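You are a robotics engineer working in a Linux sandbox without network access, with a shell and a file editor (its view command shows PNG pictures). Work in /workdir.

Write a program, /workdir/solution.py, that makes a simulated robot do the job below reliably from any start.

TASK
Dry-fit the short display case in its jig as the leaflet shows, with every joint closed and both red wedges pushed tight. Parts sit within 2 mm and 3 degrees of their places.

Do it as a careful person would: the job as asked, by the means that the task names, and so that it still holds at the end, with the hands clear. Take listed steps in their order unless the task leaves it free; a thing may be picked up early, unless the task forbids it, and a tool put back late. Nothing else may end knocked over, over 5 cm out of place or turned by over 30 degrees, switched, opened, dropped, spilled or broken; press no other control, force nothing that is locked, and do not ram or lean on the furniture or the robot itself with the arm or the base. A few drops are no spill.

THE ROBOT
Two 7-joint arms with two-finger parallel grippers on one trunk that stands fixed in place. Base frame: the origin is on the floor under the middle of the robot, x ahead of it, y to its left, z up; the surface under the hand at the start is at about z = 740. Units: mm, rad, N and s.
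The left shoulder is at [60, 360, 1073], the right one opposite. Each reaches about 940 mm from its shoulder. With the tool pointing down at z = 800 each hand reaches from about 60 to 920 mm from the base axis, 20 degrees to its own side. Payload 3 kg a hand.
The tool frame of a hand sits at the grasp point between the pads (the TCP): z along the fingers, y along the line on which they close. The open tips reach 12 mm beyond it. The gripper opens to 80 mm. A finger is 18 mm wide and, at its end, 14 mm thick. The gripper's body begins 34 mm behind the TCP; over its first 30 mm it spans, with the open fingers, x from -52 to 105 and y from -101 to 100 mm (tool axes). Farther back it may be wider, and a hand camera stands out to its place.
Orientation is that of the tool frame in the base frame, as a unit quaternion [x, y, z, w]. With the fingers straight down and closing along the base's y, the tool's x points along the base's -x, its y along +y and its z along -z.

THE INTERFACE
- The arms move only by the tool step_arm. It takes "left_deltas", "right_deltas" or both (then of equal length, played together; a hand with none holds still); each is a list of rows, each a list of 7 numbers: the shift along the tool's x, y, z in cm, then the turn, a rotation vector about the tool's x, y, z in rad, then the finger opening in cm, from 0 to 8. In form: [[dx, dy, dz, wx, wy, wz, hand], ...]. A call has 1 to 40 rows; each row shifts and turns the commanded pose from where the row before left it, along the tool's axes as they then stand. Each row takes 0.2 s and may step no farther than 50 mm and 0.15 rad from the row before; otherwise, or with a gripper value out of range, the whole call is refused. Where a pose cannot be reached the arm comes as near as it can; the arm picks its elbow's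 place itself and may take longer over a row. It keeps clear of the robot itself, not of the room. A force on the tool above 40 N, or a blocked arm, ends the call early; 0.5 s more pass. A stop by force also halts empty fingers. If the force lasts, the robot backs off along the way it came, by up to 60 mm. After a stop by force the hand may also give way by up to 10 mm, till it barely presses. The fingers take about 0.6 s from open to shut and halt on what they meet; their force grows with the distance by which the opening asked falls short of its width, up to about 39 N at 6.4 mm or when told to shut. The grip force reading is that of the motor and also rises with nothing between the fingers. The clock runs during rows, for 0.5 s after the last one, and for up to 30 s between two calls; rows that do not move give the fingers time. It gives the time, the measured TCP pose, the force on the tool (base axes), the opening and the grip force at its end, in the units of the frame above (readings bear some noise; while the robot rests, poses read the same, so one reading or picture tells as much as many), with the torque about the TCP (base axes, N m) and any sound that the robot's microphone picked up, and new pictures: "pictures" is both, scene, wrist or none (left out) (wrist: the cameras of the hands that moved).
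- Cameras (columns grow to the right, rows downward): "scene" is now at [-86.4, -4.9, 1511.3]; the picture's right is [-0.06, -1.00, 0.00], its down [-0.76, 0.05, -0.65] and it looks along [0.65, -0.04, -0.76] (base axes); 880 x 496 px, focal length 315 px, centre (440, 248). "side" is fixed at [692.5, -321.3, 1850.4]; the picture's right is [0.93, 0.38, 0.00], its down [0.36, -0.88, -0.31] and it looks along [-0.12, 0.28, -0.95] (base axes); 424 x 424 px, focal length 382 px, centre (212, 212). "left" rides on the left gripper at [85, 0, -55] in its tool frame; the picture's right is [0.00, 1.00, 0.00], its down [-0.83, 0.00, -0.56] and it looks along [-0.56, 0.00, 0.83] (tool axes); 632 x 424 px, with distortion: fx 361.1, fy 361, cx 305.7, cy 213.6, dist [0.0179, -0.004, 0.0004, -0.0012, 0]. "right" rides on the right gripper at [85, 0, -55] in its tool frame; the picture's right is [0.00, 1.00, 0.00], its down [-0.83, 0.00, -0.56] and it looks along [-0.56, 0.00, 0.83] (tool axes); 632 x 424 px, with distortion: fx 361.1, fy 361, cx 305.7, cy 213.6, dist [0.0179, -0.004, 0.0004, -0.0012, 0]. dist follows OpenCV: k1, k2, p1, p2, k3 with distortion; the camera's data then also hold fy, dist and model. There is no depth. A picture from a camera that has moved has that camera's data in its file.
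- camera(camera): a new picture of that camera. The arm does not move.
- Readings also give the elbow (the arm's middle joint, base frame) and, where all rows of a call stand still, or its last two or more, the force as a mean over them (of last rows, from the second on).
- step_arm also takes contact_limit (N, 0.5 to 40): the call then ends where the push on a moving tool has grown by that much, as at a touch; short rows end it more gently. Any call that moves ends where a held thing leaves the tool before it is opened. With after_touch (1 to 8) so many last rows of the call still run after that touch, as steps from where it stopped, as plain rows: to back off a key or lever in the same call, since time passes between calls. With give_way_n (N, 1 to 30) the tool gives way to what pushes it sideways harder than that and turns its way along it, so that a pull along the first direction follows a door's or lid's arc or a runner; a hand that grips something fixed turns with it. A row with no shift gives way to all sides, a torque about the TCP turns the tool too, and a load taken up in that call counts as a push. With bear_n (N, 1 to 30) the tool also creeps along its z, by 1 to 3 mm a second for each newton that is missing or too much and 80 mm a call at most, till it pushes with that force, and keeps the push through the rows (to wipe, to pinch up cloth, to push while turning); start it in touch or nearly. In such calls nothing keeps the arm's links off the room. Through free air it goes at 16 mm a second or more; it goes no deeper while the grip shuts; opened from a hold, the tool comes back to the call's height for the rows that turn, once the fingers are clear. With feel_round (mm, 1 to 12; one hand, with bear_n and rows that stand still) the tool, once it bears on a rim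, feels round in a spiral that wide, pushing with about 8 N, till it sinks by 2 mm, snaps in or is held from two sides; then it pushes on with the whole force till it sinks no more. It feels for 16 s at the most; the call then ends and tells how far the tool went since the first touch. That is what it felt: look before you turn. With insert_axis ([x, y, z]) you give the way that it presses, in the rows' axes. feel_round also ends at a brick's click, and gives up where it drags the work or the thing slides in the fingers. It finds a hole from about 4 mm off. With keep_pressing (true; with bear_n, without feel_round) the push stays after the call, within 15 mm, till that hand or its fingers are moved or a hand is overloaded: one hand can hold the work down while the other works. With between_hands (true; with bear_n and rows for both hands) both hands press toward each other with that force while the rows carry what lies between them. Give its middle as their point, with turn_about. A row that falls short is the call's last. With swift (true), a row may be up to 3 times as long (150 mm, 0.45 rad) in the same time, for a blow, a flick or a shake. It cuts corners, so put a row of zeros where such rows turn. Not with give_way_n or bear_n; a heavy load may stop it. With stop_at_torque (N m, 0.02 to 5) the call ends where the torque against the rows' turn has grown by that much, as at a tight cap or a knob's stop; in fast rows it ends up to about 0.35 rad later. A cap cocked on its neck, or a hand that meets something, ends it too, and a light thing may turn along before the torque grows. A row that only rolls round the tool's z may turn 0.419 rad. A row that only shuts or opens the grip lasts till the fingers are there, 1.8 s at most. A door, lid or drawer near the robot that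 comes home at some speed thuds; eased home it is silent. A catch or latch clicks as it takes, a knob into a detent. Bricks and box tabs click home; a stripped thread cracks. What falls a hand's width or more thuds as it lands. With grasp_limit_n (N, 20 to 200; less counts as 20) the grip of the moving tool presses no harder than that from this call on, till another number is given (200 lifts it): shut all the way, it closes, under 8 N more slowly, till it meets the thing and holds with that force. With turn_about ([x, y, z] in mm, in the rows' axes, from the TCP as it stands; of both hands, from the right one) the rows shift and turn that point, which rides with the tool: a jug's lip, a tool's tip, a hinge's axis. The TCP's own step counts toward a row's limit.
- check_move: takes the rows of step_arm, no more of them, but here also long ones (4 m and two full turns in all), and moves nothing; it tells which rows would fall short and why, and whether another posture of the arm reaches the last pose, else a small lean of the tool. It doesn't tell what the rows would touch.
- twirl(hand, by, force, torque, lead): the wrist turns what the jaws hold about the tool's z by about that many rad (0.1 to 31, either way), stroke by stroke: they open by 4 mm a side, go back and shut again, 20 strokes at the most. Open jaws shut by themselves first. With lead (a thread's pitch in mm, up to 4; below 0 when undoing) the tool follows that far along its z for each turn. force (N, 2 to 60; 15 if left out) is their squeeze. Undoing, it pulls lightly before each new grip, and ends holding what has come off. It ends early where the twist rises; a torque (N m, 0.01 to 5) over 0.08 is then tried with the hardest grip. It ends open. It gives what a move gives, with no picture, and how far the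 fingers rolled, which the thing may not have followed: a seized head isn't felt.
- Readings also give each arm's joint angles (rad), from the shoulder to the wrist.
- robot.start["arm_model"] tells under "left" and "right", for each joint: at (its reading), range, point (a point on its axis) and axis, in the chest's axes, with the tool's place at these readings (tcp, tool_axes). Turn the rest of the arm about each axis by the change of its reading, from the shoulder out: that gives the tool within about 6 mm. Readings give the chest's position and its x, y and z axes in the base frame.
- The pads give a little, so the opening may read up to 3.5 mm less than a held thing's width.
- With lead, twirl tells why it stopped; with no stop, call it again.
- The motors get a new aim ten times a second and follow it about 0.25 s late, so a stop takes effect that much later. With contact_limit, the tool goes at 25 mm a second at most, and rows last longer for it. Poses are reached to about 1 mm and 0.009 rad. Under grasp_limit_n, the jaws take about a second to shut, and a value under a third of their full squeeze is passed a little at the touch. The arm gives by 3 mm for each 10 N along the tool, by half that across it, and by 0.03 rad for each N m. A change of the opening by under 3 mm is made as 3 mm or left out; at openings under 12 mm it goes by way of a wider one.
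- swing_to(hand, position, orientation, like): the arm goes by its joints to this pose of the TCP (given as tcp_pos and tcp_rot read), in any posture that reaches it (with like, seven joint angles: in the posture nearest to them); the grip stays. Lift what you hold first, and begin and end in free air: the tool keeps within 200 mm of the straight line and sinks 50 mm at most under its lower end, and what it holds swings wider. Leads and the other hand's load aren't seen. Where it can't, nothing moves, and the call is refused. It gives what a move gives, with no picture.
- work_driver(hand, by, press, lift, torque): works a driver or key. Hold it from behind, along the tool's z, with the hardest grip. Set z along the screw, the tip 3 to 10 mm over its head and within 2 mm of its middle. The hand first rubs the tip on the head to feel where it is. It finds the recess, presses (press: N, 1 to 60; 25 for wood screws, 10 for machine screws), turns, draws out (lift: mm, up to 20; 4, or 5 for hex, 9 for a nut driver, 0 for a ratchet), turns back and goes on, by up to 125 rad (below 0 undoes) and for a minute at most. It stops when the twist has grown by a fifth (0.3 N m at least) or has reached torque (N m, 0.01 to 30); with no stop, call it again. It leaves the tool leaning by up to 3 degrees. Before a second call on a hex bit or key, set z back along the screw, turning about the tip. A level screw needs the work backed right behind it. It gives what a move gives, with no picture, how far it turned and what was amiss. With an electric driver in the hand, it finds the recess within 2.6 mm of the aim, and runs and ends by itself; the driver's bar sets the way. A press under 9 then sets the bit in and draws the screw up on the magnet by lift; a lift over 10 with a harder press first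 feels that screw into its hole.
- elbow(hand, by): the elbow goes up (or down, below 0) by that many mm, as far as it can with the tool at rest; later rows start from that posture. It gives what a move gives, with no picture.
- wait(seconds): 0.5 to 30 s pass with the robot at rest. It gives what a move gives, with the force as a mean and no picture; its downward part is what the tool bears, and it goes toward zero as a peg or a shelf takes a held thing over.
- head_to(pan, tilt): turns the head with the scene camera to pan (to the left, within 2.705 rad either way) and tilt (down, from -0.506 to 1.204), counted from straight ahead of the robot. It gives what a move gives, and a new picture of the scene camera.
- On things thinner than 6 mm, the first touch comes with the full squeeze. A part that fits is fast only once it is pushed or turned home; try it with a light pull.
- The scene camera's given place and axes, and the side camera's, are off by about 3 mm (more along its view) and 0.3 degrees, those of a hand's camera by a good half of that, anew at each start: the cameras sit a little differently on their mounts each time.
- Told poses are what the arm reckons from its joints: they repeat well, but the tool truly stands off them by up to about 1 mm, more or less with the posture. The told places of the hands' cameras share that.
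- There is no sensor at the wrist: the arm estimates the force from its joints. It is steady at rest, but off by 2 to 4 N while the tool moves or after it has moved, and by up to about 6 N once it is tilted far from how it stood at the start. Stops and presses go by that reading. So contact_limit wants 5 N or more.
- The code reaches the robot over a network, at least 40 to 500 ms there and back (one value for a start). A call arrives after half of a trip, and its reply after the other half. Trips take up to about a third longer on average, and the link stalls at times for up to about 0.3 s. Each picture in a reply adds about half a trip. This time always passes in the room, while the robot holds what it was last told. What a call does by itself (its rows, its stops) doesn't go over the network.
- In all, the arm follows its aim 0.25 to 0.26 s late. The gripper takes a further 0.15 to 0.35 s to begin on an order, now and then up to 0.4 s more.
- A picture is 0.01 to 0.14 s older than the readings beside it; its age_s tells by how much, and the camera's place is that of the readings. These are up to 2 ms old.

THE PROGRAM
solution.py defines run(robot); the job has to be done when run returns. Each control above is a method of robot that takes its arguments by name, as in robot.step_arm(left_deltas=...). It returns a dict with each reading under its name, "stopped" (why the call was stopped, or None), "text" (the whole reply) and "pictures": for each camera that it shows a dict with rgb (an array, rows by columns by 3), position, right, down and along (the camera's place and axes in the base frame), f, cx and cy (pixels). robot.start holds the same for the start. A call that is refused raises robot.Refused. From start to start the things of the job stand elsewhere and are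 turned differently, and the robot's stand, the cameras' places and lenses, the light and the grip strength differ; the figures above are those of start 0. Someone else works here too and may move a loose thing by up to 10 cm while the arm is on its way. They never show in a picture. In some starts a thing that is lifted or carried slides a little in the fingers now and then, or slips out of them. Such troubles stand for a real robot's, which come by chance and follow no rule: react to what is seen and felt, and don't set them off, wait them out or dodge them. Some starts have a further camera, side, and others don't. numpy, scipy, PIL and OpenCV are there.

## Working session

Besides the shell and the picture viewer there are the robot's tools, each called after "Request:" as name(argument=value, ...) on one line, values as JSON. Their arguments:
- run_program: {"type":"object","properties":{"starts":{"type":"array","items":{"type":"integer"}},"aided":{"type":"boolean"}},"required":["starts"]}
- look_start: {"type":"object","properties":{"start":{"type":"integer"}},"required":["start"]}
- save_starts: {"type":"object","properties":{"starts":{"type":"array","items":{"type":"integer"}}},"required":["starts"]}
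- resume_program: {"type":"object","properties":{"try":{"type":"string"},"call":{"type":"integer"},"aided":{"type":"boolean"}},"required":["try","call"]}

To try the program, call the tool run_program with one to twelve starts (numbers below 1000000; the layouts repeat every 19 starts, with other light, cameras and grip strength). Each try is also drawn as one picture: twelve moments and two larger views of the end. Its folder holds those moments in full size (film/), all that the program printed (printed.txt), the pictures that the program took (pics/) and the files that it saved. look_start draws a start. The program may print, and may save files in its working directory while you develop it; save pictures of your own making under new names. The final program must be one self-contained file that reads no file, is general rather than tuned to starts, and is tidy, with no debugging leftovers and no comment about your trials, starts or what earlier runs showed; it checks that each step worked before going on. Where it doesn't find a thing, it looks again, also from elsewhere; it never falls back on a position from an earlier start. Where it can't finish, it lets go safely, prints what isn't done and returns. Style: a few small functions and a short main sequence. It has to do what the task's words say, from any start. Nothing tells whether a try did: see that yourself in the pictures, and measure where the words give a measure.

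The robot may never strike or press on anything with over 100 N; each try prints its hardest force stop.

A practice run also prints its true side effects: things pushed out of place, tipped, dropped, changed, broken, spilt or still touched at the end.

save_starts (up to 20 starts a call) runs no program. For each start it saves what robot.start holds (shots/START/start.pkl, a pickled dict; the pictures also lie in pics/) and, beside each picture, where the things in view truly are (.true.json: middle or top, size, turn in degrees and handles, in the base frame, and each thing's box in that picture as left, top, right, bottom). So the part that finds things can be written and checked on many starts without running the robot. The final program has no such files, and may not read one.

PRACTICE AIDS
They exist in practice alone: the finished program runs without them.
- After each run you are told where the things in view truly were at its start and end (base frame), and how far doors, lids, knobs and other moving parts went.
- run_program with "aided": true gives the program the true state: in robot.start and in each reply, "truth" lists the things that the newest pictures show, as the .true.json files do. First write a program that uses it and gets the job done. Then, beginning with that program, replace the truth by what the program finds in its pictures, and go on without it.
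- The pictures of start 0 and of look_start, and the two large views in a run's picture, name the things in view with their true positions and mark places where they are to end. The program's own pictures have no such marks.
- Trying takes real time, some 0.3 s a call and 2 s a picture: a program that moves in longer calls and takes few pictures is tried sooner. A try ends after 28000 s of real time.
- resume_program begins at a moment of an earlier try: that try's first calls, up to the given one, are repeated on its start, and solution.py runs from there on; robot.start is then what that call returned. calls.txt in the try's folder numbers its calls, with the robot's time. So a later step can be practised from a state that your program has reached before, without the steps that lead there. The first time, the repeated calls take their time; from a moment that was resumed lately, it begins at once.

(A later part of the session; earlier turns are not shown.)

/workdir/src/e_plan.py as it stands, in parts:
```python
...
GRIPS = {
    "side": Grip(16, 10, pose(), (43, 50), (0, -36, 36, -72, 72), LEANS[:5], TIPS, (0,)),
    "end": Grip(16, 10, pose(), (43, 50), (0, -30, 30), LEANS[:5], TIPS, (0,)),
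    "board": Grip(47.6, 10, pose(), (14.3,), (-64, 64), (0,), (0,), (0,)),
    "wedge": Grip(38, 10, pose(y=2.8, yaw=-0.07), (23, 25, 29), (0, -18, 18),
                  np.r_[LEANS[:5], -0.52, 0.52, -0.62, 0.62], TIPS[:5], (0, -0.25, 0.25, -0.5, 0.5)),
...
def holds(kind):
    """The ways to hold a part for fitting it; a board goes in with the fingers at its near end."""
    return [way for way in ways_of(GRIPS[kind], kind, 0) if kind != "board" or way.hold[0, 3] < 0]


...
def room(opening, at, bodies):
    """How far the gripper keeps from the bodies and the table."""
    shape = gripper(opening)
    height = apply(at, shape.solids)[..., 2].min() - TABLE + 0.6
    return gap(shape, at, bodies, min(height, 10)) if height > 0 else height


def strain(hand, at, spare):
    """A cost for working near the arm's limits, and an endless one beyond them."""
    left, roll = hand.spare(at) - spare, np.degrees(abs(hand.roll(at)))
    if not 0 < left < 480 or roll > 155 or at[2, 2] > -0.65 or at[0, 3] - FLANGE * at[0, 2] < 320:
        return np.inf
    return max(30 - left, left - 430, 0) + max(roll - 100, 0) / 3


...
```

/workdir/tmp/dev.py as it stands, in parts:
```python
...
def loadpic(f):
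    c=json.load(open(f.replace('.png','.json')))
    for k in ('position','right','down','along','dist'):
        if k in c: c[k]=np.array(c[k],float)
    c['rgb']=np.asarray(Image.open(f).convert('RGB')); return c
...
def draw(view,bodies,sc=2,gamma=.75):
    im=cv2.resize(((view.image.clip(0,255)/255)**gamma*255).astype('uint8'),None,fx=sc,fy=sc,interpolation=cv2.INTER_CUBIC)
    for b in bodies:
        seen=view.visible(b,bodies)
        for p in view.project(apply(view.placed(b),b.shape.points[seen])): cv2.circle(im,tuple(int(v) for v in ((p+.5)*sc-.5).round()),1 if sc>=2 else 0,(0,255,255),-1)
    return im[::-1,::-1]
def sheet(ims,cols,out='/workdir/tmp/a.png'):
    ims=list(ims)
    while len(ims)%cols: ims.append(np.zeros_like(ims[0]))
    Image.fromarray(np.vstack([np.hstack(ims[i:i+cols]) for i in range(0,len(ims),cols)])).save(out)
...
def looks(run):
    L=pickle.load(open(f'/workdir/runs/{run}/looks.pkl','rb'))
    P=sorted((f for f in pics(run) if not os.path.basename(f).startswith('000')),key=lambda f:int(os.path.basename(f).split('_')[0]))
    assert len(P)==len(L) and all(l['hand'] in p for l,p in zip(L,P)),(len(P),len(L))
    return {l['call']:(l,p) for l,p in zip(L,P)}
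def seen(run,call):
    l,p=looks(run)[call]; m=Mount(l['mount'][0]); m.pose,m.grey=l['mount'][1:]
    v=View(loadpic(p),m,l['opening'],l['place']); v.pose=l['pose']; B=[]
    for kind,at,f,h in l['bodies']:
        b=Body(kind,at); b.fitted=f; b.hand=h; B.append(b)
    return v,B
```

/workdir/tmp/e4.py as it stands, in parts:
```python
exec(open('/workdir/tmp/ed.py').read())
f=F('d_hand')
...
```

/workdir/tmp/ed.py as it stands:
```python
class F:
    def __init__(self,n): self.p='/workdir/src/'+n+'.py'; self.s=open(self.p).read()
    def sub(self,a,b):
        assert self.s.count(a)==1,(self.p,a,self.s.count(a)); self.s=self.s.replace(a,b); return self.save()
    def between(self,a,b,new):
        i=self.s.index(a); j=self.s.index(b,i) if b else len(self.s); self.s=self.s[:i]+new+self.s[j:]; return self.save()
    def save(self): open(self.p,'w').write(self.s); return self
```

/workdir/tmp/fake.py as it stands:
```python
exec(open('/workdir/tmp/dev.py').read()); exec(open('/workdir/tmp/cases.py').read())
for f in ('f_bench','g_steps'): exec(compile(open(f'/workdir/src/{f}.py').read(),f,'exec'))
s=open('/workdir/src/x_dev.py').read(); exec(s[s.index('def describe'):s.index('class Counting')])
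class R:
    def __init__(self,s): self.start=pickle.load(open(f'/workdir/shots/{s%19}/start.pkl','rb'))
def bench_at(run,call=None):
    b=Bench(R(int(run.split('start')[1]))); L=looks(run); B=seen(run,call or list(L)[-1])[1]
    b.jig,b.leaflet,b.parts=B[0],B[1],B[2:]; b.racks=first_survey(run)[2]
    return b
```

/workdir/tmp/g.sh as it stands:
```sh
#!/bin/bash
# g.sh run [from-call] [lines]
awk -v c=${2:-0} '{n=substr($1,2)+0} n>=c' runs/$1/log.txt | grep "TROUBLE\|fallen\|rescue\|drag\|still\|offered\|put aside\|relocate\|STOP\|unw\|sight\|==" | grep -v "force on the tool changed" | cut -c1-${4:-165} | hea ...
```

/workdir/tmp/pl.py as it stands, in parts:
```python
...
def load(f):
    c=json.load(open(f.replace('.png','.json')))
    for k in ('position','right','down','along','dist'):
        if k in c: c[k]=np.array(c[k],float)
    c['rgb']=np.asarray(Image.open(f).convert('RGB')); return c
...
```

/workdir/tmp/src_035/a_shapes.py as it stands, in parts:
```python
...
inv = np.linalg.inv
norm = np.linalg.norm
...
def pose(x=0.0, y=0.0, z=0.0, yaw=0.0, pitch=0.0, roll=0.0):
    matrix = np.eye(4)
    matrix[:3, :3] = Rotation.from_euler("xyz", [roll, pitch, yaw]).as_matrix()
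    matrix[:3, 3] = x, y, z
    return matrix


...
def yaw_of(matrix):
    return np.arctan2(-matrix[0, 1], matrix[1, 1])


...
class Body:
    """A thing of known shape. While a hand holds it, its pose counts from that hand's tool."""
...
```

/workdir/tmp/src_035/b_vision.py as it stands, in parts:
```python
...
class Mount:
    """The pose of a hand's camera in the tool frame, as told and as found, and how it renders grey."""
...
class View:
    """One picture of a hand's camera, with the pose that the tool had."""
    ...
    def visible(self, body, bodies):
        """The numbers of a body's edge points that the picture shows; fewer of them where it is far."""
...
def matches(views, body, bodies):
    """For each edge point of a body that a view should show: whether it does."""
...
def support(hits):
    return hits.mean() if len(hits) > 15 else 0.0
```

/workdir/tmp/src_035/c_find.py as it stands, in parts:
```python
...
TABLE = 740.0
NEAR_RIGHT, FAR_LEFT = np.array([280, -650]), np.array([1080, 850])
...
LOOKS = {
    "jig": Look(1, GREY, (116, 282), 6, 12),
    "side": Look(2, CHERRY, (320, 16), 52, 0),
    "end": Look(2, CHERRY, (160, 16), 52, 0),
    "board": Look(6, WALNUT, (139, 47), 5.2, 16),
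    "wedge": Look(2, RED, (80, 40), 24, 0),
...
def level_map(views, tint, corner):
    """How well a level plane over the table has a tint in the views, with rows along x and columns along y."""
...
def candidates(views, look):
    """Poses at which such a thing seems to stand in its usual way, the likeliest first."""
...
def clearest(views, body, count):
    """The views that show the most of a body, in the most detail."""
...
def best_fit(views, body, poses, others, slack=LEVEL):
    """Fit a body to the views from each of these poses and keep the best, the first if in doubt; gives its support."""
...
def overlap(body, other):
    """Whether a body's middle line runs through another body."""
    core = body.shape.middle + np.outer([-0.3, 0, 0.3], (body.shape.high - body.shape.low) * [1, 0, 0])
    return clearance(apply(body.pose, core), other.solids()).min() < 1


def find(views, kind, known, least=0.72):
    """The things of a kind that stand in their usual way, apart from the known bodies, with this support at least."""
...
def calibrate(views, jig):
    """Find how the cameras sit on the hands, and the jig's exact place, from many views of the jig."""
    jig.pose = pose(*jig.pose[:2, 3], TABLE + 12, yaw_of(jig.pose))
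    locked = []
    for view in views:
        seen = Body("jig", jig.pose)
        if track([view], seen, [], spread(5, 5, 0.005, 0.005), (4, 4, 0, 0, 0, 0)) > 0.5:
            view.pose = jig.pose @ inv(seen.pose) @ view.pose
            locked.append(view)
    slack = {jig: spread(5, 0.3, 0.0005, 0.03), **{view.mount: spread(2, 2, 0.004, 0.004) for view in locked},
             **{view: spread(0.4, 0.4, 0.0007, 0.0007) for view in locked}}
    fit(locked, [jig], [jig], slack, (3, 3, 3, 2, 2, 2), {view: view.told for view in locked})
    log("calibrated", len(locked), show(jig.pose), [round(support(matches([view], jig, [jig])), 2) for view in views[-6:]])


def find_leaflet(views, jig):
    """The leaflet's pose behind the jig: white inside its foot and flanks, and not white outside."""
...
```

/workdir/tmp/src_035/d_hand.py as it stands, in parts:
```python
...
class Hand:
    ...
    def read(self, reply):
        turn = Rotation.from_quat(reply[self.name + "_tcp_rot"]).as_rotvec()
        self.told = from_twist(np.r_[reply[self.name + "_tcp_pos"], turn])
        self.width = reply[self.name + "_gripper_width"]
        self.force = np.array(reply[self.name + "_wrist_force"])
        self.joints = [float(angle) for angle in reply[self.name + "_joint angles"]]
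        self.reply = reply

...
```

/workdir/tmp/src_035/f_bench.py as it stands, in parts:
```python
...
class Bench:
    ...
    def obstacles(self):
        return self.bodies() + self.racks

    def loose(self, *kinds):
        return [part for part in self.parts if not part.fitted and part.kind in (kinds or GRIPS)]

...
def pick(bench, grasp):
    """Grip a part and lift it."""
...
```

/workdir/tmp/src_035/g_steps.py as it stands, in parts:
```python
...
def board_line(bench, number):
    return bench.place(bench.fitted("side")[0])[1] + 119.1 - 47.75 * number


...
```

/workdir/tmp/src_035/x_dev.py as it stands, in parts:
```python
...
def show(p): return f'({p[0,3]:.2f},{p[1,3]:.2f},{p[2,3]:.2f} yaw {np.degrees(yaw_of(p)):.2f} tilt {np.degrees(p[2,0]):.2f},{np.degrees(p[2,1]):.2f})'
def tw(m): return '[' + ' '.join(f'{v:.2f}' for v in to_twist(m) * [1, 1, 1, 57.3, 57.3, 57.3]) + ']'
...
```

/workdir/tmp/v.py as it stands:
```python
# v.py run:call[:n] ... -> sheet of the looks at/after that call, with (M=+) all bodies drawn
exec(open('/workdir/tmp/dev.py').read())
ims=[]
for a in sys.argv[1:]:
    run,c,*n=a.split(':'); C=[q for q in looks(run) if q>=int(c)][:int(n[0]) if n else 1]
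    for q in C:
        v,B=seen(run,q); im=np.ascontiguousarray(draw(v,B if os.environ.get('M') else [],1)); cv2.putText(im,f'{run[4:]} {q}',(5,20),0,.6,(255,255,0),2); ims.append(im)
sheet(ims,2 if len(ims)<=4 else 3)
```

```bash
cd /workdir; cat > tmp/t38.py <<'E'
exec(open('/workdir/tmp/fake.py').read())
run='035_start84'
L=looks(run); C=[c for c in L if c<=39]
mounts={}
for q in L:
    if q>39: mounts.setdefault(L[q][0]['hand'],L[q][0]['mount'])
V=[]
for q in C:
    v=seen(run,q)[0]; v.mount.pose,v.mount.grey=mounts[L[q][0]['hand']][1:]; V.append(v)
B=seen(run,41)[1]; known=B[:2]
for at in candidates(V,LOOKS['side']):
    body=Body('side',at); near=clearest(V,body,4)
    sc=best_fit(near,body,[at,at@pose(yaw=np.pi)],known); print(show(at),any(overlap(Body('side',at),o) for o in known),round(sc,2),show(body.pose))
look=LOOKS['side']; like=level_map(V,look.tint,np.r_[NEAR_RIGHT,TABLE+52])
im=(np.dstack([like[::-1,::-1]]*3)*255).astype(np.uint8)
ims=[np.ascontiguousarray(draw(V[i],[],1)) for i in (2,3,9)]
ims.append(cv2.resize(im,(632,424))); sheet(ims,2)
E
python tmp/t38.py
```

```text
(680.00,140.00,740.00 yaw -90.00 tilt -0.00,0.00) False 0.85 (680.45,139.98,740.94 yaw 90.68 tilt 0.02,-0.04)
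(644.00,86.00,740.00 yaw -90.00 tilt -0.00,0.00) False 0.87 (643.95,87.30,740.91 yaw -89.02 tilt 0.13,0.08)
(574.00,664.00,740.00 yaw 9.00 tilt 0.00,0.00) False 0.28 (572.44,664.32,739.99 yaw -171.25 tilt 0.01,-0.02)
(462.00,646.00,740.00 yaw 9.00 tilt 0.00,0.00) False 0.37 (459.98,647.03,739.99 yaw -171.24 tilt 0.03,-0.02)
(500.00,652.00,740.00 yaw 9.00 tilt 0.00,0.00) False 0.33 (495.54,652.52,739.98 yaw -171.26 tilt 0.02,-0.02)
(472.00,-150.00,740.00 yaw -6.00 tilt -0.00,0.00) False 0.34 (471.10,-150.04,740.97 yaw -5.26 tilt -0.07,-0.09)
(434.00,-146.00,740.00 yaw -6.00 tilt -0.00,0.00) False 0.39 (432.80,-146.50,740.99 yaw -5.27 tilt -0.04,-0.08)
(396.00,-142.00,740.00 yaw -6.00 tilt -0.00,0.00) False 0.44 (395.86,-143.10,740.94 yaw -5.26 tilt -0.00,-0.08)
(510.00,-154.00,740.00 yaw -6.00 tilt -0.00,0.00) False 0.36 (511.10,-153.72,740.90 yaw -5.26 tilt -0.12,-0.09)
(548.00,-158.00,740.00 yaw -6.00 tilt -0.00,0.00) False 0.4 (549.57,-157.30,740.82 yaw -5.30 tilt -0.14,-0.08)
(454.00,-148.00,740.00 yaw -6.00 tilt -0.00,0.00) False 0.36 (453.49,-148.41,740.99 yaw -5.26 tilt -0.08,-0.08)
(530.00,-156.00,740.00 yaw -6.00 tilt -0.00,0.00) False 0.36 (529.35,-155.41,740.87 yaw -5.27 tilt -0.12,-0.09)
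(416.00,-144.00,740.00 yaw -6.00 tilt -0.00,0.00) False 0.41 (414.52,-144.82,740.99 yaw -5.26 tilt -0.03,-0.08)
(492.00,-152.00,740.00 yaw -6.00 tilt -0.00,0.00) False 0.34 (492.31,-151.99,740.95 yaw -5.26 tilt -0.10,-0.09)
```

```bash
cd /workdir; cat > tmp/sv.py <<'E'
exec(open('/workdir/tmp/fake.py').read())
def raw_survey(run):
    L=looks(run); C=list(L)[:18]; M={}; V=[]
    for q in C:
        l,p=L[q]; m=M.setdefault(l['hand'],Mount(l['mount'][0]))
        V.append(View(loadpic(p),m,l['opening'],l['place']))
    for h in M: M[h].grey=np.median(np.concatenate([v.image[v.free][::7] for v in V[:12] if v.mount is M[h]]),0)
    jig=find(V[:12],'jig',[],0.45)[0]; leaflet=find_leaflet(V[:12],jig); calibrate(V,jig)
    return V,jig,leaflet
E
cat > tmp/t38.py <<'E'
exec(open('/workdir/tmp/sv.py').read())
V,jig,leaflet=raw_survey('035_start84'); known=[jig,leaflet]; print(show(leaflet.pose))
print([tw(inv(v.told)@v.pose) for v in V])
for at in list(candidates(V,LOOKS['side']))[:3]:
    body=Body('side',at); near=clearest(V,body,4)
    sc=best_fit(near,body,[at,at@pose(yaw=np.pi)],known); print(show(at),[V.index(v) for v in near],[round(support(matches([v],body,known+[body])),2) for v in near],round(sc,2),show(body.pose))
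print([show(b.pose) for b in find(V,'side',known)])
E
python tmp/t38.py
```

```text
calibrated 16 (490.12,109.77,752.58 yaw 0.12 tilt -0.01,0.01) [np.float64(0.97), np.float64(0.97), np.float64(0.94), np.float64(0.91), np.float64(0.94), np.float64(0.9)]
(766.74,122.71,741.03 yaw -2.90 tilt 0.22,-0.05)
['[0.05 -0.18 -0.13 0.02 0.00 0.00]', '[-0.84 -0.01 -0.09 -0.00 -0.05 -0.02]', '[-1.19 0.12 0.06 -0.00 -0.06 -0.01]', '[2.30 0.01 0.18 -0.00 0.12 0.00]', '[1.21 0.00 0.09 -0.00 0.07 0.03]', '[0.00 0.00 -0.00 -0.00 0.00 -0.00]', '[0.19 0.67 -0.55 -0.07 -0.00 -0.03]', '[-0.81 -0.15 0.00 0.01 -0.04 0.03]', '[-0.73 0.09 0.02 0.01 -0.04 0.01]', '[1.33 -0.00 0.10 0.00 0.07 -0.01]', '[0.95 -0.01 0.07 0.00 0.05 -0.03]', '[0.00 0.00 -0.00 0.00 0.00 0.00]', '[-0.06 -0.50 0.08 0.02 -0.02 0.01]', '[-0.58 -0.05 0.05 0.00 -0.01 0.01]', '[-0.33 -0.11 0.13 0.01 -0.01 0.01]', '[-0.34 0.05 -0.15 0.00 -0.03 -0.01]', '[-0.45 -0.12 -0.07 -0.01 -0.01 0.01]', '[-0.75 0.09 0.00 -0.00 -0.03 -0.00]']
(678.00,140.00,740.00 yaw -90.00 tilt -0.00,0.00) [15, 12, 3, 9] [np.float64(0.29), np.float64(0.3), np.float64(0.82), np.float64(0.33)] 0.72 (677.61,139.84,740.26 yaw 90.70 tilt 0.03,0.10)
(644.00,86.00,740.00 yaw -90.00 tilt -0.00,0.00) [15, 3, 9, 12] [np.float64(0.66), np.float64(0.38), np.float64(0.47), np.float64(0.66)] 0.61 (643.77,87.11,741.12 yaw -89.47 tilt 0.31,0.15)
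(576.00,664.00,740.00 yaw 9.00 tilt 0.00,0.00) [0, 1, 5, 4] [np.float64(0.34), np.float64(0.41), np.float64(0.04), np.float64(0.0)] 0.3 (577.48,664.91,739.99 yaw -171.23 tilt 0.02,-0.02)
[]
```

```bash
cd /workdir; cat > tmp/t39.py <<'E'
exec(open('/workdir/tmp/sv.py').read())
def log(*a): pass
for run in sys.argv[1:]:
    V,jig,leaflet=raw_survey(run)
    print(run,round(jig.pose[0,3]),round(jig.pose[2,3],2),' '.join(f"{len(v.visible(jig,[jig]))}:{norm((inv(v.told)@v.pose)[:3,3]):.1f}" for v in V),flush=True)
E
(python tmp/t39.py 035_start8{0,1,3,4} > tmp/o1.txt &  python tmp/t39.py 035_start8{5,6} 033_start7{0,1} > tmp/o2.txt; wait); cat tmp/o1.txt tmp/o2.txt
```

```text
035_start80 540 752.03 0:0.0 383:0.1 618:0.3 283:0.1 114:0.1 0:0.0 239:0.3 562:0.2 596:0.3 289:0.1 230:0.2 51:0.1 463:0.3 443:0.4 498:0.2 421:0.2 444:0.3 502:0.3
035_start81 589 752.09 31:0.1 448:0.3 669:0.2 302:0.2 198:0.1 0:0.0 190:0.4 479:0.2 638:0.2 287:0.2 205:0.3 44:0.2 462:0.3 441:0.4 498:0.3 402:0.2 450:0.6 498:0.2
035_start83 489 752.07 115:0.0 532:0.2 640:0.3 0:0.6 0:0.0 0:0.0 69:0.7 412:0.4 634:0.2 0:0.0 0:0.0 0:0.0 446:0.5 511:0.2 501:0.2 395:0.6 508:0.2 500:0.3
035_start84 490 752.58 133:0.2 545:0.8 640:1.2 244:2.3 66:1.2 0:0.0 76:0.9 415:0.8 634:0.7 173:1.3 88:1.0 0:0.0 461:0.5 485:0.6 500:0.4 419:0.4 515:0.5 502:0.8
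035_start85 640 752.01 0:0.0 326:0.1 635:0.2 352:0.2 235:0.2 0:0.0 204:0.1 586:0.2 643:0.0 333:0.2 280:0.1 135:0.0 459:0.2 443:0.2 500:0.2 418:0.3 491:0.2 499:0.2
035_start86 590 752.07 172:0.2 544:0.2 634:0.3 289:0.2 235:0.2 9:0.0 109:0.2 398:0.0 615:0.3 288:0.2 175:0.3 0:0.0 464:0.5 500:0.6 494:0.3 420:0.5 441:0.3 501:0.1
033_start70 590 752.02 46:0.3 458:0.2 673:0.3 299:0.2 202:0.1 0:0.0 188:0.6 475:0.2 631:0.1 287:0.3 204:0.3 40:0.2 464:0.2 434:0.7 501:0.4 411:0.2 442:0.2 503:0.1
033_start71 590 751.95 50:0.2 458:0.2 669:0.2 306:0.1 209:0.1 0:0.0 180:0.2 466:0.1 634:0.2 287:0.1 207:0.1 44:0.1 463:0.2 431:0.3 495:0.2 423:0.3 482:0.3 501:0.2
```

```bash
cd /workdir; echo 85; tmp/g.sh 035_start85 0 400 150 | grep -v "sight board\|sight side\|sight end\|unw" | sed -n '5,75p' | grep -v "^c[0-9]* == [0-9] "
```

```text
85
c224 TROUBLE dropped on purpose [('board', '(635.93,-43.27,815.07 yaw -0.11 tilt 0.01,0.23)', 52.4)]
c251   still there? board False (635.93,-43.27,815.07 yaw -0.11 tilt 0.01,0.23) 0.43 4.2
c268   fallen board (652.40,80.16,785.82 yaw -178.13 tilt -18.56,0.56) 0.95
c272 rescue board face 0 0
c279 put aside board (751.33,255.19,740.00 yaw -163.12 tilt 0.00,0.00)
c285 rescue board face 0 0
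c292 put aside board (751.36,255.15,740.00 yaw -163.32 tilt 0.00,0.00)
c298 rescue board face 0 0
c305 put aside board (751.38,254.44,740.00 yaw -163.79 tilt 0.00,0.00)
c311 rescue board face 0 0
c318 put aside board (751.11,255.01,740.00 yaw -163.45 tilt 0.00,0.00)
c324 rescue board face 0 0
c331 put aside board (751.59,254.87,740.00 yaw -163.56 tilt 0.00,0.00)
c337 rescue board face 0 0
c344 put aside board (751.43,255.32,740.00 yaw -163.90 tilt 0.00,0.00)
c350 rescue board face 0 0
c357 put aside board (751.21,255.50,740.00 yaw -163.90 tilt 0.00,0.00)
c363 rescue board face 0 0
c370 put aside board (750.57,255.92,740.00 yaw -164.26 tilt 0.00,0.00)
c376 TROUBLE no board can be brought to its place []
c406 rescue board face 0 0
c414 put aside board (750.73,255.36,740.00 yaw -164.37 tilt 0.00,0.00)
c420 rescue board face 0 0
c427 put aside board (750.40,255.06,740.00 yaw -164.49 tilt 0.00,0.00)
c433 rescue board face 0 0
c440 put aside board (750.22,254.22,740.00 yaw -164.94 tilt 0.00,0.00)
c446 rescue board face 0 0
c453 put aside board (749.80,254.60,740.00 yaw -164.94 tilt 0.00,0.00)
c459 rescue board face 0 0
c466 put aside board (749.91,254.85,740.00 yaw -164.83 tilt 0.00,0.00)
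c472 rescue board face 0 0
c479 put aside board (750.17,253.99,740.00 yaw -164.94 tilt 0.00,0.00)
c485 rescue board face 0 0
c492 put aside board (750.22,254.08,740.00 yaw -164.94 tilt 0.00,0.00)
c498 rescue board face 0 0
c505 put aside board (749.52,253.69,740.00 yaw -164.94 tilt 0.00,0.00)
c511 TROUBLE no board can be brought to its place []
c541 rescue board face 0 0
c549 put aside board (750.42,253.73,740.00 yaw -164.94 tilt 0.00,0.00)
c555 rescue board face 0 0
c562 put aside board (750.32,253.48,740.00 yaw -164.94 tilt 0.00,0.00)
c568 rescue board face 0 0
c575 put aside board (750.96,253.07,740.00 yaw -165.52 tilt 0.00,0.00)
c581 relocate end left 61 (f0 x0 z43 p0 t22 o36 yaw 83) to (784.97,575.93,740.00 yaw -172.00 tilt 0.00,0.00)
c588 put aside end (784.97,575.93,740.00 yaw -172.00 tilt 0.00,0.00)
c672 == 10 the wedges t = 1487.8
c674 sight wedge right 8 (f0 x-0 z23 p0 t0 o48 yaw 86) (716.99,-291.37,739.82 yaw -90.31 tilt 0.00,0.09) 1.0 moved [-0.27 0.12 0.10 -0.00 0.01 0.08]
c701 == 11 the wedges t = 1567.2
c703 sight wedge right 8 (f0 x-0 z23 p0 t0 o48 yaw 2) (746.61,-460.69,739.76 yaw -173.61 tilt -0.02,0.03) 1.0 moved [-0.53 -0.12 0.02 -0.00 0.02 0.02]
c722 == 12 the dividers t = 1619.1
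c724 sight divider right 4 (f0 x0 z34 p0 t0 o14 yaw 4) (592.95,-274.40,749.06 yaw 3.89 tilt -0.00,-0.03) 1.0 moved [-0.10 0.02 0.07 0.00 -0.01 -0.04]
c746 == 13 the dividers t = 1679.6
c748 sight divider right 4 (f0 x0 z34 p0 t0 o14 yaw 4) (594.96,-304.46,749.24 yaw 3.94 tilt 0.02,-0.03) 1.0 moved [-0.13 -0.15 0.10 0.01 -0.01 -0.04]
c754 TROUBLE dropped on purpose [('divider', '(639.11,82.80,815.24 yaw 0.23 tilt -0.09,0.00)', 11.1)]
c781   still there? divider False (639.11,82.80,815.24 yaw 0.23 tilt -0.09,0.00) 0.42 5.5
c794   fallen divider (640.91,78.40,805.79 yaw -1.62 tilt 0.17,-56.83) 0.79
c798 == 12 the dividers t = 1838.4
c804 TROUBLE a divider is not down in its housings []
c830   still there? divider False (640.91,78.40,807.96 yaw -1.62 tilt 0.17,-56.83) 0.82 2.5
```

```bash
cd /workdir; python - <<'E'
import json,glob,collections
for r in sorted(glob.glob('runs/03[35]_start*')+glob.glob('runs/02[68]_start*')):
    o=[]
    for h in('left','right'):
        j=json.load(open(f'{r}/pics/000_{h}.json'))
        o.append(f"{j['f']:.0f} {j.get('fy',0):.0f} {j.get('model')} {j.get('dist')}")
    if r[-2:] in('84','83','85','80','70','45'): print(r[5:],o)
    k=(j.get('model'),len(j.get('dist',[])))
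    globals().setdefault('C',collections.Counter())[k]+=1
    globals().setdefault('FS',[]).append((round(j['f']),r[-2:],j.get('dist',[0])[0]))
print(C); print(sorted(FS))
E
grep -h calibrated runs/0{26,28,33,35}_*/log.txt | awk -F'[(,]' '{print $4}' | awk '{print $1}' | sort -n | tr '\n' ' '
cat > tmp/t37.py <<'E'
exec(open('/workdir/tmp/fake.py').read())
b=bench_at('035_start85',max(c for c in looks('035_start85') if c<=285))
for p in b.obstacles():
    if p.kind not in('divider',) and not p.fitted: print(p.kind,show(p.pose))
goal=b.at(-18,board_line(b,5)-1.5,6)
for part in b.loose('board')[:]:
  others=[o for o in b.obstacles() if o is not part]
  for h in b.hands:
   for way in holds('board'):
    print(h.name,way.hold[0,3].round(),round(yaw_of(way.hold),2),'pick',way.pick[0,3],round(strain(h,part.pose@way.pick,6),2),round(strain(h,goal@way.hold,14),2),round(room(way.opening,part.pose@way.pick,others),2),round(room(56,goal@way.hold,others),2))
E
python tmp/t37.py
```

```text
026_start45 ['361 361 radial [0.0179, -0.004, 0.0004, -0.0012, 0]', '361 361 radial [0.0179, -0.004, 0.0004, -0.0012, 0]']
033_start70 ['361 361 radial [0.0179, -0.004, 0.0004, -0.0012, 0]', '361 361 radial [0.0179, -0.004, 0.0004, -0.0012, 0]']
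035_start80 ['361 361 radial [0.0179, -0.004, 0.0004, -0.0012, 0]', '361 361 radial [0.0179, -0.004, 0.0004, -0.0012, 0]']
035_start83 ['361 361 radial [0.0179, -0.004, 0.0004, -0.0012, 0]', '361 361 radial [0.0179, -0.004, 0.0004, -0.0012, 0]']
035_start84 ['361 361 radial [0.0179, -0.004, 0.0004, -0.0012, 0]', '361 361 radial [0.0179, -0.004, 0.0004, -0.0012, 0]']
035_start85 ['361 361 radial [0.0179, -0.004, 0.0004, -0.0012, 0]', '361 361 radial [0.0179, -0.004, 0.0004, -0.0012, 0]']
Counter({('radial', 5): 48})
[(361, '44', 0.0179), (361, '45', 0.0179), (361, '46', 0.0179), (361, '47', 0.0179), (361, '48', 0.0179), (361, '49', 0.0179), (361, '50', 0.0179), (361, '51', 0.0179), (361, '52', 0.0179), (361, '53', 0.0179), (361, '54', 0.0179), (361, '55', 0.0179), (361, '56', 0.0179), (361, '57', 0.0179), (361, '58', 0.0179), (361, '59', 0.0179), (361, '60', 0.0179), (361, '61', 0.0179), (361, '62', 0.0179), (361, '63', 0.0179), (361, '64', 0.0179), (361, '65', 0.0179), (361, '66', 0.0179), (361, '67', 0.0179), (361, '68', 0.0179), (361, '69', 0.0179), (361, '70', 0.0179), (361, '71', 0.0179), (361, '72', 0.0179), (361, '73', 0.0179), (361, '74', 0.0179), (361, '75', 0.0179), (361, '76', 0.0179), (361, '77', 0.0179), (361, '78', 0.0179), (361, '79', 0.0179), (361, '80', 0.0179), (361, '81', 0.0179), (361, '82', 0.0179), (361, '83', 0.0179), (361, '84', 0.0179), (361, '85', 0.0179), (361, '86', 0.0179), (361, '87', 0.0179), (361, '88', 0.0179), (361, '89', 0.0179), (361, '90', 0.0179), (361, '91', 0.0179)]
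751.88 751.94 751.95 751.95 751.96 751.97 751.98 751.99 752.00 752.00 752.00 752.01 752.01 752.02 752.02 752.03 752.03 752.03 752.03 752.04 752.06 752.07 752.07 752.07 752.07 752.07 752.07 752.08 752.08 752.08 752.08 752.08 752.09 752.09 752.10 752.11 752.11 752.12 752.15 752.16 752.17 752.18 752.20 752.21 752.44 752.50 752.58 752.59 jig (639.55,10.00,752.01 yaw -0.01 tilt 0.01,0.01)
leaflet (921.65,-2.41,740.36 yaw -0.01 tilt 0.08,0.09)
side (835.71,-123.38,739.98 yaw 87.54 tilt -0.01,-0.19)
end (884.97,275.93,739.55 yaw -97.00 tilt 0.07,0.20)
wedge (746.10,-460.87,739.74 yaw -173.64 tilt -0.00,0.03)
wedge (716.86,-291.64,739.71 yaw -90.39 tilt 0.01,0.09)
board (0.84,0.00,13.46 yaw 180.00 tilt 0.14,-0.00)
board rack (647.33,425.49,740.00 yaw -0.77 tilt -0.00,0.00)
divider rack (599.24,-364.16,740.00 yaw 3.96 tilt 0.00,0.00)
left -64.0 -0.0 pick -64.0 inf 0.0 -850.66 4.39
left -64.0 3.14 pick -64.0 inf 0.0 -850.53 4.39
left -64.0 3.14 pick 64.0 inf 0.0 -850.34 4.39
left -64.0 -0.0 pick 64.0 inf 0.0 -850.21 4.39
right -64.0 -0.0 pick -64.0 inf 0.0 -850.66 4.39
right -64.0 3.14 pick -64.0 inf 2.79 -850.53 4.39
right -64.0 3.14 pick 64.0 inf 2.79 -850.34 4.39
right -64.0 -0.0 pick 64.0 inf 0.0 -850.21 4.39
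```

```bash
cd /workdir; python - <<'E'
exec(open('tmp/ed.py').read())
f=F('c_find')
f.sub('''    locked = []
    for view in views:
        seen = Body("jig", jig.pose)
''','''    locked = []
    for view in [view for view in views if len(view.visible(jig, [jig])) > 350]:
        seen = Body("jig", jig.pose)
''')
f.sub('"""Find how the cameras sit on the hands, and the jig\'s exact place, from many views of the jig."""','"""Find how the cameras sit on the hands, and the jig\'s exact place, from the views that show much of it."""')
E
cat > tmp/t39.py <<'E'
exec(open('/workdir/tmp/sv.py').read())
def log(*a): pass
import glob
runs=[r.split('/')[1] for r in sorted(glob.glob('runs/03[35]_start*')+glob.glob('runs/02[68]_start*'),reverse=True)]
for run in runs[int(sys.argv[1])::2]:
    try: V,jig,leaflet=raw_survey(run)
    except AssertionError: continue
    known=[jig,leaflet]; o=[]
    for kind in GRIPS:
        f=find(V,kind,known); known+=f
        sc=[best_fit(clearest(V,b,4),Body(kind,None),[b.pose],[k for k in known if k is not b]) for b in f]
        o.append(f"{kind[0]}{'' if len(f)==LOOKS[kind].count else '!!!'+str(len(f))} {min(sc,default=0):.2f}")
    print(run[4:],round(jig.pose[0,3]),round(jig.pose[2,3],2),f"{max(norm((inv(v.told)@v.pose)[:3,3]) for v in V):.1f}",*o,flush=True)
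E
(timeout 560 python tmp/t39.py 0 > tmp/o1.txt &  timeout 560 python tmp/t39.py 1 > tmp/o2.txt; wait); cat tmp/o1.txt tmp/o2.txt | sort
```

```text
start78 640 752.07 0.4 s 0.91 e 0.94 b 0.86 w 0.90 d 0.85
start79 540 752.01 0.5 s 0.96 e 0.90 b 0.94 w 0.97 d 0.93
start80 540 752.04 0.3 s 0.90 e 0.90 b 0.89 w 0.96 d 0.87
start81 589 752.12 0.6 s 0.85 e 0.85 b 0.95 w 0.89 d 0.84
start82 540 752.02 0.4 s 0.86 e 0.89 b 0.90 w 0.89 d 0.90
start83 489 752.02 0.6 s 0.91 e 0.88 b 0.94 w 0.97 d 0.92
start84 490 752.02 0.5 s 0.90 e 0.90 b 0.83 w 0.96 d 0.94
start85 640 752.04 0.3 s 0.92 e 0.92 b 0.91 w 0.96 d 0.93
start86 590 752.08 0.5 s 0.86 e 0.94 b 0.83 w 0.93 d 0.88
start87 590 751.92 0.4 s 0.92 e 0.90 b 0.94 w 0.98 d 0.90
start88 640 752.18 0.7 s 0.87 e 0.90 b 0.88 w 0.91 d 0.87
start89 590 752.12 0.4 s 0.87 e 0.88 b 0.87 w 0.96 d 0.88
start90 590 752.02 0.3 s 0.88 e 0.88 b 0.85 w 0.97 d 0.85
start91 590 751.98 0.3 s 0.96 e 0.87 b 0.85 w 0.96 d 0.87
```

```bash
cd /workdir; grep -H "calibrated.*,752\.[45]" runs/0{26,28,33,35}_*/log.txt | cut -c1-75; sed -i 's/^runs=.*/runs=sys.argv[2:]/; s/for run in runs\[int(sys.argv\[1\])::2\]/for run in runs/' tmp/t39.py; R=$(grep -l "calibrated.*,752\.[45]" runs/0{26,28,33}_*/log.txt | cut -d/ -f2); (python tmp/t39.py 0 $R > tmp/o1.txt 2>&1 &); sed -i 's/if c<=285/if c<=279/' tmp/t37.py; cat > tmp/t37.py <<'E'
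exec(open('/workdir/tmp/fake.py').read())
b=bench_at('035_start85',max(c for c in looks('035_start85') if c<=288 and not any(x[3] for x in looks('035_start85')[c][0]['bodies'])))
goal=b.at(-18,board_line(b,5)-1.5,6)
for part in b.loose('board')[:]:
  print(show(part.pose)); others=[o for o in b.obstacles() if o is not part]
  for h in b.hands:
   for way in holds('board'):
    print(h.name,way.hold[0,3].round(),round(yaw_of(way.hold),2),'pick',way.pick[0,3],round(strain(h,part.pose@way.pick,6),2),round(strain(h,goal@way.hold,14),2),[(o.kind,round(room(way.opening,part.pose@way.pick,[o]),1)) for o in others if room(way.opening,part.pose@way.pick,[o])<2.2],round(room(56,goal@way.hold,others),2))
E
python tmp/t37.py
```

```text
runs/026_start45/log.txt:c39 calibrated 16 (489.18,109.50,752.59 yaw 0.04 t
runs/026_start46/log.txt:c39 calibrated 16 (489.92,109.82,752.50 yaw 0.07 t
runs/028_start64/log.txt:c39 calibrated 15 (489.70,109.50,752.44 yaw 0.00 t
runs/035_start84/log.txt:c39 calibrated 16 (490.12,109.77,752.58 yaw 0.12 t
(751.33,255.19,740.00 yaw -163.12 tilt 0.00,0.00)
left -64.0 -0.0 pick -64.0 3.86 0.0 [('end', np.float64(-3.3)), ('board rack', np.float64(-1.5))] 4.39
left -64.0 3.14 pick -64.0 0.0 0.0 [('end', np.float64(-3.3)), ('board rack', np.float64(-1.5))] 4.39
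left -64.0 3.14 pick 64.0 2.34 0.0 [('jig', np.float64(-5.2)), ('side', np.float64(-15.8)), ('end', np.float64(-16.2))] 4.39
left -64.0 -0.0 pick 64.0 0.0 0.0 [('jig', np.float64(-5.2)), ('side', np.float64(-15.8)), ('end', np.float64(-16.2))] 4.39
right -64.0 -0.0 pick -64.0 inf 0.0 [('end', np.float64(-3.3)), ('board rack', np.float64(-1.5))] 4.39
right -64.0 3.14 pick -64.0 inf 2.79 [('end', np.float64(-3.3)), ('board rack', np.float64(-1.5))] 4.39
right -64.0 3.14 pick 64.0 inf 2.79 [('jig', np.float64(-5.2)), ('side', np.float64(-15.8)), ('end', np.float64(-16.2))] 4.39
right -64.0 -0.0 pick 64.0 inf 0.0 [('jig', np.float64(-5.2)), ('side', np.float64(-15.8)), ('end', np.float64(-16.2))] 4.39
```

```bash
cd /workdir; echo 83; tmp/g.sh 035_start83 0 400 150 | grep -v "sight board\|sight side\|sight end\|unw\|still" | awk '{n=substr($1,2)+0} n>=590' | head -60; cat tmp/o1.txt
```

```text
83
c590 == 16 the dividers t = 1433.9
c592 sight divider left 3 (f0 x0 z34 p0 t-0 o14 yaw -173) (450.97,-261.21,749.66 yaw 7.09 tilt 0.00,0.03) 0.99 moved [1.08 -0.55 0.07 0.02 -0.01 -0.03
c598 TROUBLE dropped on purpose [('divider', '(456.35,-215.60,815.96 yaw -149.26 tilt -0.30,-0.25)', 11.2)]
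c637   fallen divider (449.15,-261.94,749.16 yaw -172.85 tilt 0.15,-0.04) 0.94
c641 == 15 the dividers t = 1589.3
c645 == 16 the dividers t = 1594.7
c647 sight divider right 3 (f0 x0 z34 p0 t-0 o14 yaw 7) (449.15,-261.91,749.79 yaw -172.79 tilt 0.01,-0.02) 1.0 moved [0.04 -0.04 0.09 -0.02 -0.01 0.0
c667 == 17 the dividers t = 1647.9
c670 sight divider left 3 (f0 x0 z34 p0 t-0 o14 yaw -173) (454.88,-291.12,749.99 yaw 7.10 tilt 0.02,0.03) 1.0 moved [1.18 -0.62 0.04 0.02 -0.01 -0.07]
c701 == 18 the dividers t = 1748.1
c704 sight divider right 3 (f0 x0 z34 p0 t0 o14 yaw 7) (456.81,-321.14,749.58 yaw 7.22 tilt -0.00,0.02) 0.99 moved [-0.54 -0.79 0.02 0.02 0.00 0.05]
c710   STOP stopped in row 6 (right hand): the held thing left the tool; the commanded pose is now the measured one [ 0.5 -1.8 -0.1] [ 465.6 -237.2  8
c710 TROUBLE a part slipped out of the right hand [('divider', '(465.80,-237.32,815.58 yaw 5.50 tilt -0.14,-0.23)', 0.0)]
c754   fallen divider (464.23,-335.86,764.42 yaw -154.07 tilt 0.19,57.29) 0.9
c759 == 17 the dividers t = 1919.9
c763 == 18 the dividers t = 1924.5
c763 rescue divider face 3 1
c766 sight divider left 29 (f3 x56 z14 p0 t0 o50 yaw 8) (464.05,-335.79,764.02 yaw -164.18 tilt 0.00,57.30) 1.0 moved [0.17 0.45 0.09 -0.02 0.01 0.00]
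c772   STOP stopped in row 6 (left hand): the held thing left the tool; the commanded pose is now the measured one [-0.6  1.1 -1.6] [ 423.9 -291.   84
c772 TROUBLE a part slipped out of the left hand [('divider', '(476.12,-320.33,833.21 yaw 170.20 tilt 0.07,57.14)', 25.4)]
c810   fallen divider (471.54,-328.79,764.24 yaw 7.72 tilt -0.07,-57.29) 0.98
c814 == 17 the dividers t = 2083.5
c818 == 18 the dividers t = 2088.3
c818 rescue divider face 1 -1
c820 sight divider right 22 (f1 x-56 z14 p0 t0 o50 yaw -1) (471.54,-328.82,764.25 yaw -65.80 tilt 0.04,-57.30) 1.0 moved [-0.00 -0.68 -0.02 0.02 -0.01
c828   offered 0.95 [-0.69 -0.14 -0.31 -0.19 0.11 -0.13]
c834 put aside divider (552.24,-113.84,740.00 yaw -14.55 tilt 0.00,0.00)
c836   STOP left hand out of reach, approached as far as the arm can: row 9 (row 9: joint 1 at its end (1 is at the should [-1.5  1.  -0.7] [575.  -99
c846 sight divider right 1 (f0 x0 z34 p0 t-0 o14 yaw 165) (549.55,-113.92,740.22 yaw -14.63 tilt -0.00,0.01) 1.0 moved [-2.58 -0.75 0.22 0.01 0.00 -0.
c852 TROUBLE dropped on purpose [('divider', '(493.12,-3.29,816.51 yaw 8.15 tilt 0.18,-0.14)', 11.2)]
c893   fallen divider (500.61,-19.60,807.20 yaw -151.52 tilt 0.10,57.28) 0.91
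c897 == 17 the dividers t = 2358.1
c903 == 18 the dividers t = 2384.8
c903 rescue divider face 3 1
c905 sight divider right 22 (f3 x56 z14 p0 t0 o50 yaw 23) (499.41,-20.26,808.59 yaw -68.71 tilt 0.07,57.30) 0.99 moved [1.36 0.05 -0.13 -0.00 0.08 0.0
c910   STOP stopped in row 4 (right hand): the held thing left the tool; the commanded pose is now the measured one [ 0.6 -0.7 -1.6] [439.9 -24.2 842.
c910 TROUBLE a part slipped out of the right hand [('divider', '(499.38,-20.20,831.55 yaw -175.30 tilt -0.05,57.30)', 12.1)]
c949   fallen divider (500.51,-20.03,807.20 yaw -160.33 tilt -0.07,57.29) 0.89
c955 == 17 the dividers t = 2546.2
c964 == 18 the dividers t = 2595.8
c964 rescue divider face 3 -1
c967 sight divider left 22 (f3 x-56 z14 p0 t0 o50 yaw -157) (503.30,-19.18,809.96 yaw 10.66 tilt 0.00,57.30) 0.91 moved [-2.90 -0.26 -0.32 0.01 0.03 0
c975   offered 0.81 [-1.50 -0.41 2.15 -0.14 0.07 -0.39]
c981 put aside divider (603.19,-137.55,740.00 yaw -0.25 tilt 0.00,0.00)
c983   STOP stopped in row 13 (right hand): the held thing left the tool; the commanded pose is now the measured one [-0.2 -1.3 -1. ] [ 660.1 -138.6  
c983 TROUBLE a part slipped out of the right hand [('divider', '(604.18,-138.45,815.83 yaw -0.34 tilt 0.19,-0.34)', 0.0)]
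```

```bash
cd /workdir; cat tmp/o1.txt; for p in "81:did not come down" "86:no longer where" "88:not between" "88:not where it was put"; do r=${p%%:*}; echo "== $p"; grep -B9 -A6 "${p#*:}" runs/035_start$r/log.txt | grep -v "anchor\|hunted\|unw\|seek" | cut -c1-165; done
```

```text
== 81:did not come down
c532   gauge 0.67 [0.48 -0.26 0.96 -0.01 -0.05 0.27] (-1.63,3.58,25.88 yaw 176.73 tilt -4.85,0.36)
c532   slid? 0.79 [0.23 -0.10 1.71 0.01 -0.24 0.14]
c533   lead True [-0.01 -0.55 -0.41] -0.02 0.01 0.23] [1.6 0.2 0.1]
c534   lead True [-0.02 -0.72  0.68] -0.02 -0.15 0.23] [ 0.9 -0.3  2. ]
c535   lead True [ 0.12 -0.66  3.06] 0.06 -0.23 0.23] [-0.2 -0.9  8.5]
c535   set down high -1.94
c536   lead True [-0.5  -0.84  0.22] -0.02 0.01 0.07] [ 1.2 -0.3  0.4]
c537   gauge 0.69 [0.49 -0.23 1.04 -0.00 -0.06 0.26] (-1.66,3.50,25.73 yaw 176.85 tilt -4.61,0.33)
c537   slid? 0.69 [0.49 -0.23 1.04 -0.00 -0.06 0.26]
c537 TROUBLE the wedge did not come down where it should [('wedge', '(485.92,-117.72,763.24 yaw -90.17 tilt -0.07,-0.04)', 37.1)]
c537 put aside wedge (685.92,-217.72,740.00 yaw -90.17 tilt 0.00,0.00)
c539   gauge 0.76 [-0.21 0.15 0.33 0.00 -0.05 -0.06] (-1.89,3.64,26.06 yaw 176.79 tilt -4.57,0.32)
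c539   slid? 0.76 [-0.21 0.15 0.33 0.00 -0.05 -0.06]
c540   lead True [0.65 0.22 0.26] -0.03 0.12 0.06] [1.1 0.  0.5]
c541   lead True [0.58 1.2  2.34] 0.04 -0.13 0.05] [-0.2  0.3  5.7]
c569   still there? wedge False (685.92,-217.72,740.00 yaw -90.17 tilt 0.00,0.00) 0.98 2.9
== 86:no longer where
c783 == 14 the dividers t = 2410.9
c787   measured side (72.85,0.67,-0.62 yaw -89.96 tilt 0.01,0.43) 0.82
c787   measured side (-71.26,0.64,-0.06 yaw 90.01 tilt 0.01,0.06) 0.88
c787   measured wedge (-100.40,114.64,-0.91 yaw -90.06 tilt 0.18,0.43) 0.96
c787   measured wedge (-100.37,-84.50,-0.82 yaw -90.02 tilt -0.12,0.15) 1.0
c787   measured divider (1.02,36.43,12.69 yaw 0.30 tilt -0.08,-0.15) 0.92
c787 == 15 the dividers t = 2417.3
c789 sight divider left 0 (f0 x0 z34 p0 t0 o14 yaw -0) (589.75,110.08,764.88 yaw -0.07 tilt 0.00,0.00) 0.58 moved [-0.53 -0.22 0.07 0.00 -0.00 -0.16]
c789 TROUBLE the divider is no longer where it was []
c819 == 14 the dividers t = 2492.8
c823   measured side (72.88,0.74,-0.65 yaw -90.00 tilt 0.02,0.47) 0.8
c823   measured side (-71.60,0.70,0.04 yaw 90.01 tilt -0.00,0.16) 0.95
c823   measured wedge (-100.45,114.95,-1.05 yaw -90.00 tilt 0.22,0.40) 0.96
c823   measured wedge (-100.54,-84.32,-0.86 yaw -90.03 tilt -0.17,0.17) 1.0
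c823   measured divider (0.95,36.02,12.86 yaw 0.31 tilt -0.13,-0.15) 0.85
== 88:not between
c397   push end 1 True -151.17 -> -151.43 of -143 [ -2.7 -16.2  -1. ] left
c402   measured side (72.40,0.43,-0.24 yaw -90.03 tilt 0.01,0.28) 0.88
c402   measured end (0.34,152.46,-0.36 yaw -0.08 tilt 0.10,0.06) 0.88
c402   measured end (0.23,-151.52,-0.12 yaw -179.99 tilt -0.02,0.16) 0.82
c402   measured side (-72.01,0.44,-0.21 yaw 89.95 tilt -0.02,0.28) 0.93
c402 == 10 the wedges t = 940.9
c405 sight wedge right 8 (f0 x-0 z23 p0 t0 o48 yaw 27) (527.02,-251.99,740.05 yaw -148.61 tilt -0.02,0.03) 0.99 moved [0.01 0.65 0.06 -0.00 0.01 0.02]
c409   gripped 0.0 [-0.5 -0.4  1.3] [-0.51 0.27 -0.35 -0.06 0.13 -0.17]
c410 TROUBLE the wedge was not between the fingers []
c437   still there? wedge False (527.02,-251.99,740.05 yaw -148.61 tilt -0.02,0.03) 0.04 17.5
c449   fallen wedge (499.36,-336.64,739.46 yaw -150.65 tilt 0.03,0.69) 0.95
c449   settled (499.30,-336.51,740.76 yaw -150.65 tilt 0.00,0.00)
== 88:not where it was put
c525   measured side (-72.23,0.43,-0.09 yaw 89.89 tilt -0.10,0.27) 0.94
c525 == 10 the wedges t = 1288.0
c528 sight wedge right 5 (f0 x-0 z23 p0 t0 o48 yaw 61) (497.53,129.66,752.66 yaw -114.54 tilt 0.02,-0.00) 0.92 moved [-0.53 -0.16 -0.21 -0.00 -0.02 0.09]
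c532   gripped 36.7 [ 0.5 -2.2  0.3] [-0.06 -0.10 0.06 0.02 -0.28 -0.24]
c535   gauge 0.98 [-0.81 0.23 0.88 -0.01 -0.08 0.12] (-0.48,3.03,23.82 yaw 176.11 tilt -0.19,0.03)
c536   lead True [-0.12  2.01  0.98] -0.07 0.25 0.28] [-0.4  2.9  0.4]
c537   lead True [0.22 2.29 3.87] 0.01 0.17 0.03] [-2.3 -0.5  6.3]
c541   measured wedge (-138.85,24.59,0.06 yaw -89.54 tilt -0.15,0.01) 0.36
c541 TROUBLE the wedge is not where it was put []
c572   still there? wedge True (500.98,134.66,752.22 yaw -89.50 tilt -0.16,0.03) 0.34 1.9
```

```bash
cd /workdir; grep -B26 "did not come down" runs/035_start81/log.txt | grep -v "anchor\|hunted\|unw\|seek" | cut -c1-165 | head -17; awk '{n=substr($1,2)+0} n>=572 && n<=612' runs/035_start88/log.txt | grep -v "anchor\|hunted\|unw\|seek\|measured [se]" | cut -c1-165 | head -12; M=1 python tmp/v.py 035_start81:532:1 035_start88:541:1 035_start88:535:1 035_start86:789:1
```

```text
c515 sight wedge right 43 (f0 x-0 z23 p0 t0 o55 yaw -84) (779.92,-121.50,740.07 yaw 85.80 tilt -0.02,-0.02) 0.99 moved [-1.31 1.33 0.07 -0.02 0.02 -0.20]
c519   gripped 37.2 [0.7 0.3 4.2] [0.27 0.21 -0.53 0.11 -0.21 0.11]
c522   gauge 0.43 [-1.10 0.32 -0.56 0.01 0.07 0.05] (-1.05,3.11,22.97 yaw 176.04 tilt -0.28,0.01)
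c522   slid? 0.72 [-3.83 1.05 3.54 -0.03 4.89 0.27]
c523   lead True [-0.59  0.33 -0.25] -0.20 -0.07 0.15] [ 1.4 -0.2  1.4]
c524   lead True [-0.55 -0.31  0.74] -0.12 -0.15 0.15] [-0.1 -0.1  1.1]
c525   lead True [-0.46 -0.29  3.03] -0.12 -0.32 0.23] [-1.9 -1.2  9.1]
c525   set down high -1.97
c526   lead True [-0.45 -0.21  0.31] -0.12 -0.15 0.15] [-0.7  0.5  1. ]
c527   gauge 0.65 [0.43 -0.21 0.98 0.00 -0.05 0.29] (-1.59,3.64,26.00 yaw 176.57 tilt -5.03,0.37)
c527   slid? 0.8 [0.16 -0.01 1.83 0.00 -0.18 0.18]
c528   lead True [-0.43  0.17 -0.11] -0.12 0.02 -0.03] [ 1.  -0.8  0.7]
c529   lead True [-0.3  -0.37  0.68] -0.04 -0.06 0.05] [ 0.4 -0.1  3.4]
c530   lead True [-0.34 -0.41  3.07] -0.12 -0.14 0.05] [-0.7 -1.   9.6]
c530   set down high -1.93
c531   lead True [-0.27 -0.47  0.21] -0.20 -0.06 0.06] [1.7 0.  0. ]
c532   gauge 0.67 [0.48 -0.26 0.96 -0.01 -0.05 0.27] (-1.63,3.58,25.88 yaw 176.73 tilt -4.85,0.36)
c572   still there? wedge True (500.98,134.66,752.22 yaw -89.50 tilt -0.16,0.03) 0.34 1.9
c588   fallen wedge (501.55,100.15,751.88 yaw -89.77 tilt -0.03,-0.15) 0.97
c588   settled (501.58,100.15,752.86 yaw -89.77 tilt -0.00,-0.00)
c588 == 9 the near side t = 1463.3
c593   push end 1 True -151.5 -> -151.16 of -143 [ -1.1 -18.2  -1.7] left
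c598 == 10 the wedges t = 1499.7
c601 sight wedge right 5 (f0 x-0 z23 p0 t0 o48 yaw 86) (501.89,100.47,752.63 yaw -89.81 tilt 0.01,-0.00) 0.82 moved [-0.32 0.31 -0.23 -0.00 -0.01 -0.04]
c605   gripped 36.7 [-1.8 -1.5  0. ] [-0.30 0.21 0.23 -0.08 -0.09 -0.01]
c608   gauge 0.99 [-0.92 0.24 0.98 -0.02 -0.08 0.01] (-0.42,3.04,23.74 yaw 176.00 tilt -0.01,0.02)
c609   lead True [-0.02 -0.26 -0.11] 0.09 -0.06 0.07] [-1.6 -0.6  0. ]
c610   lead True [0.18 0.14 1.69] 0.09 -0.06 0.07] [-0.4 -1.   3. ]
```

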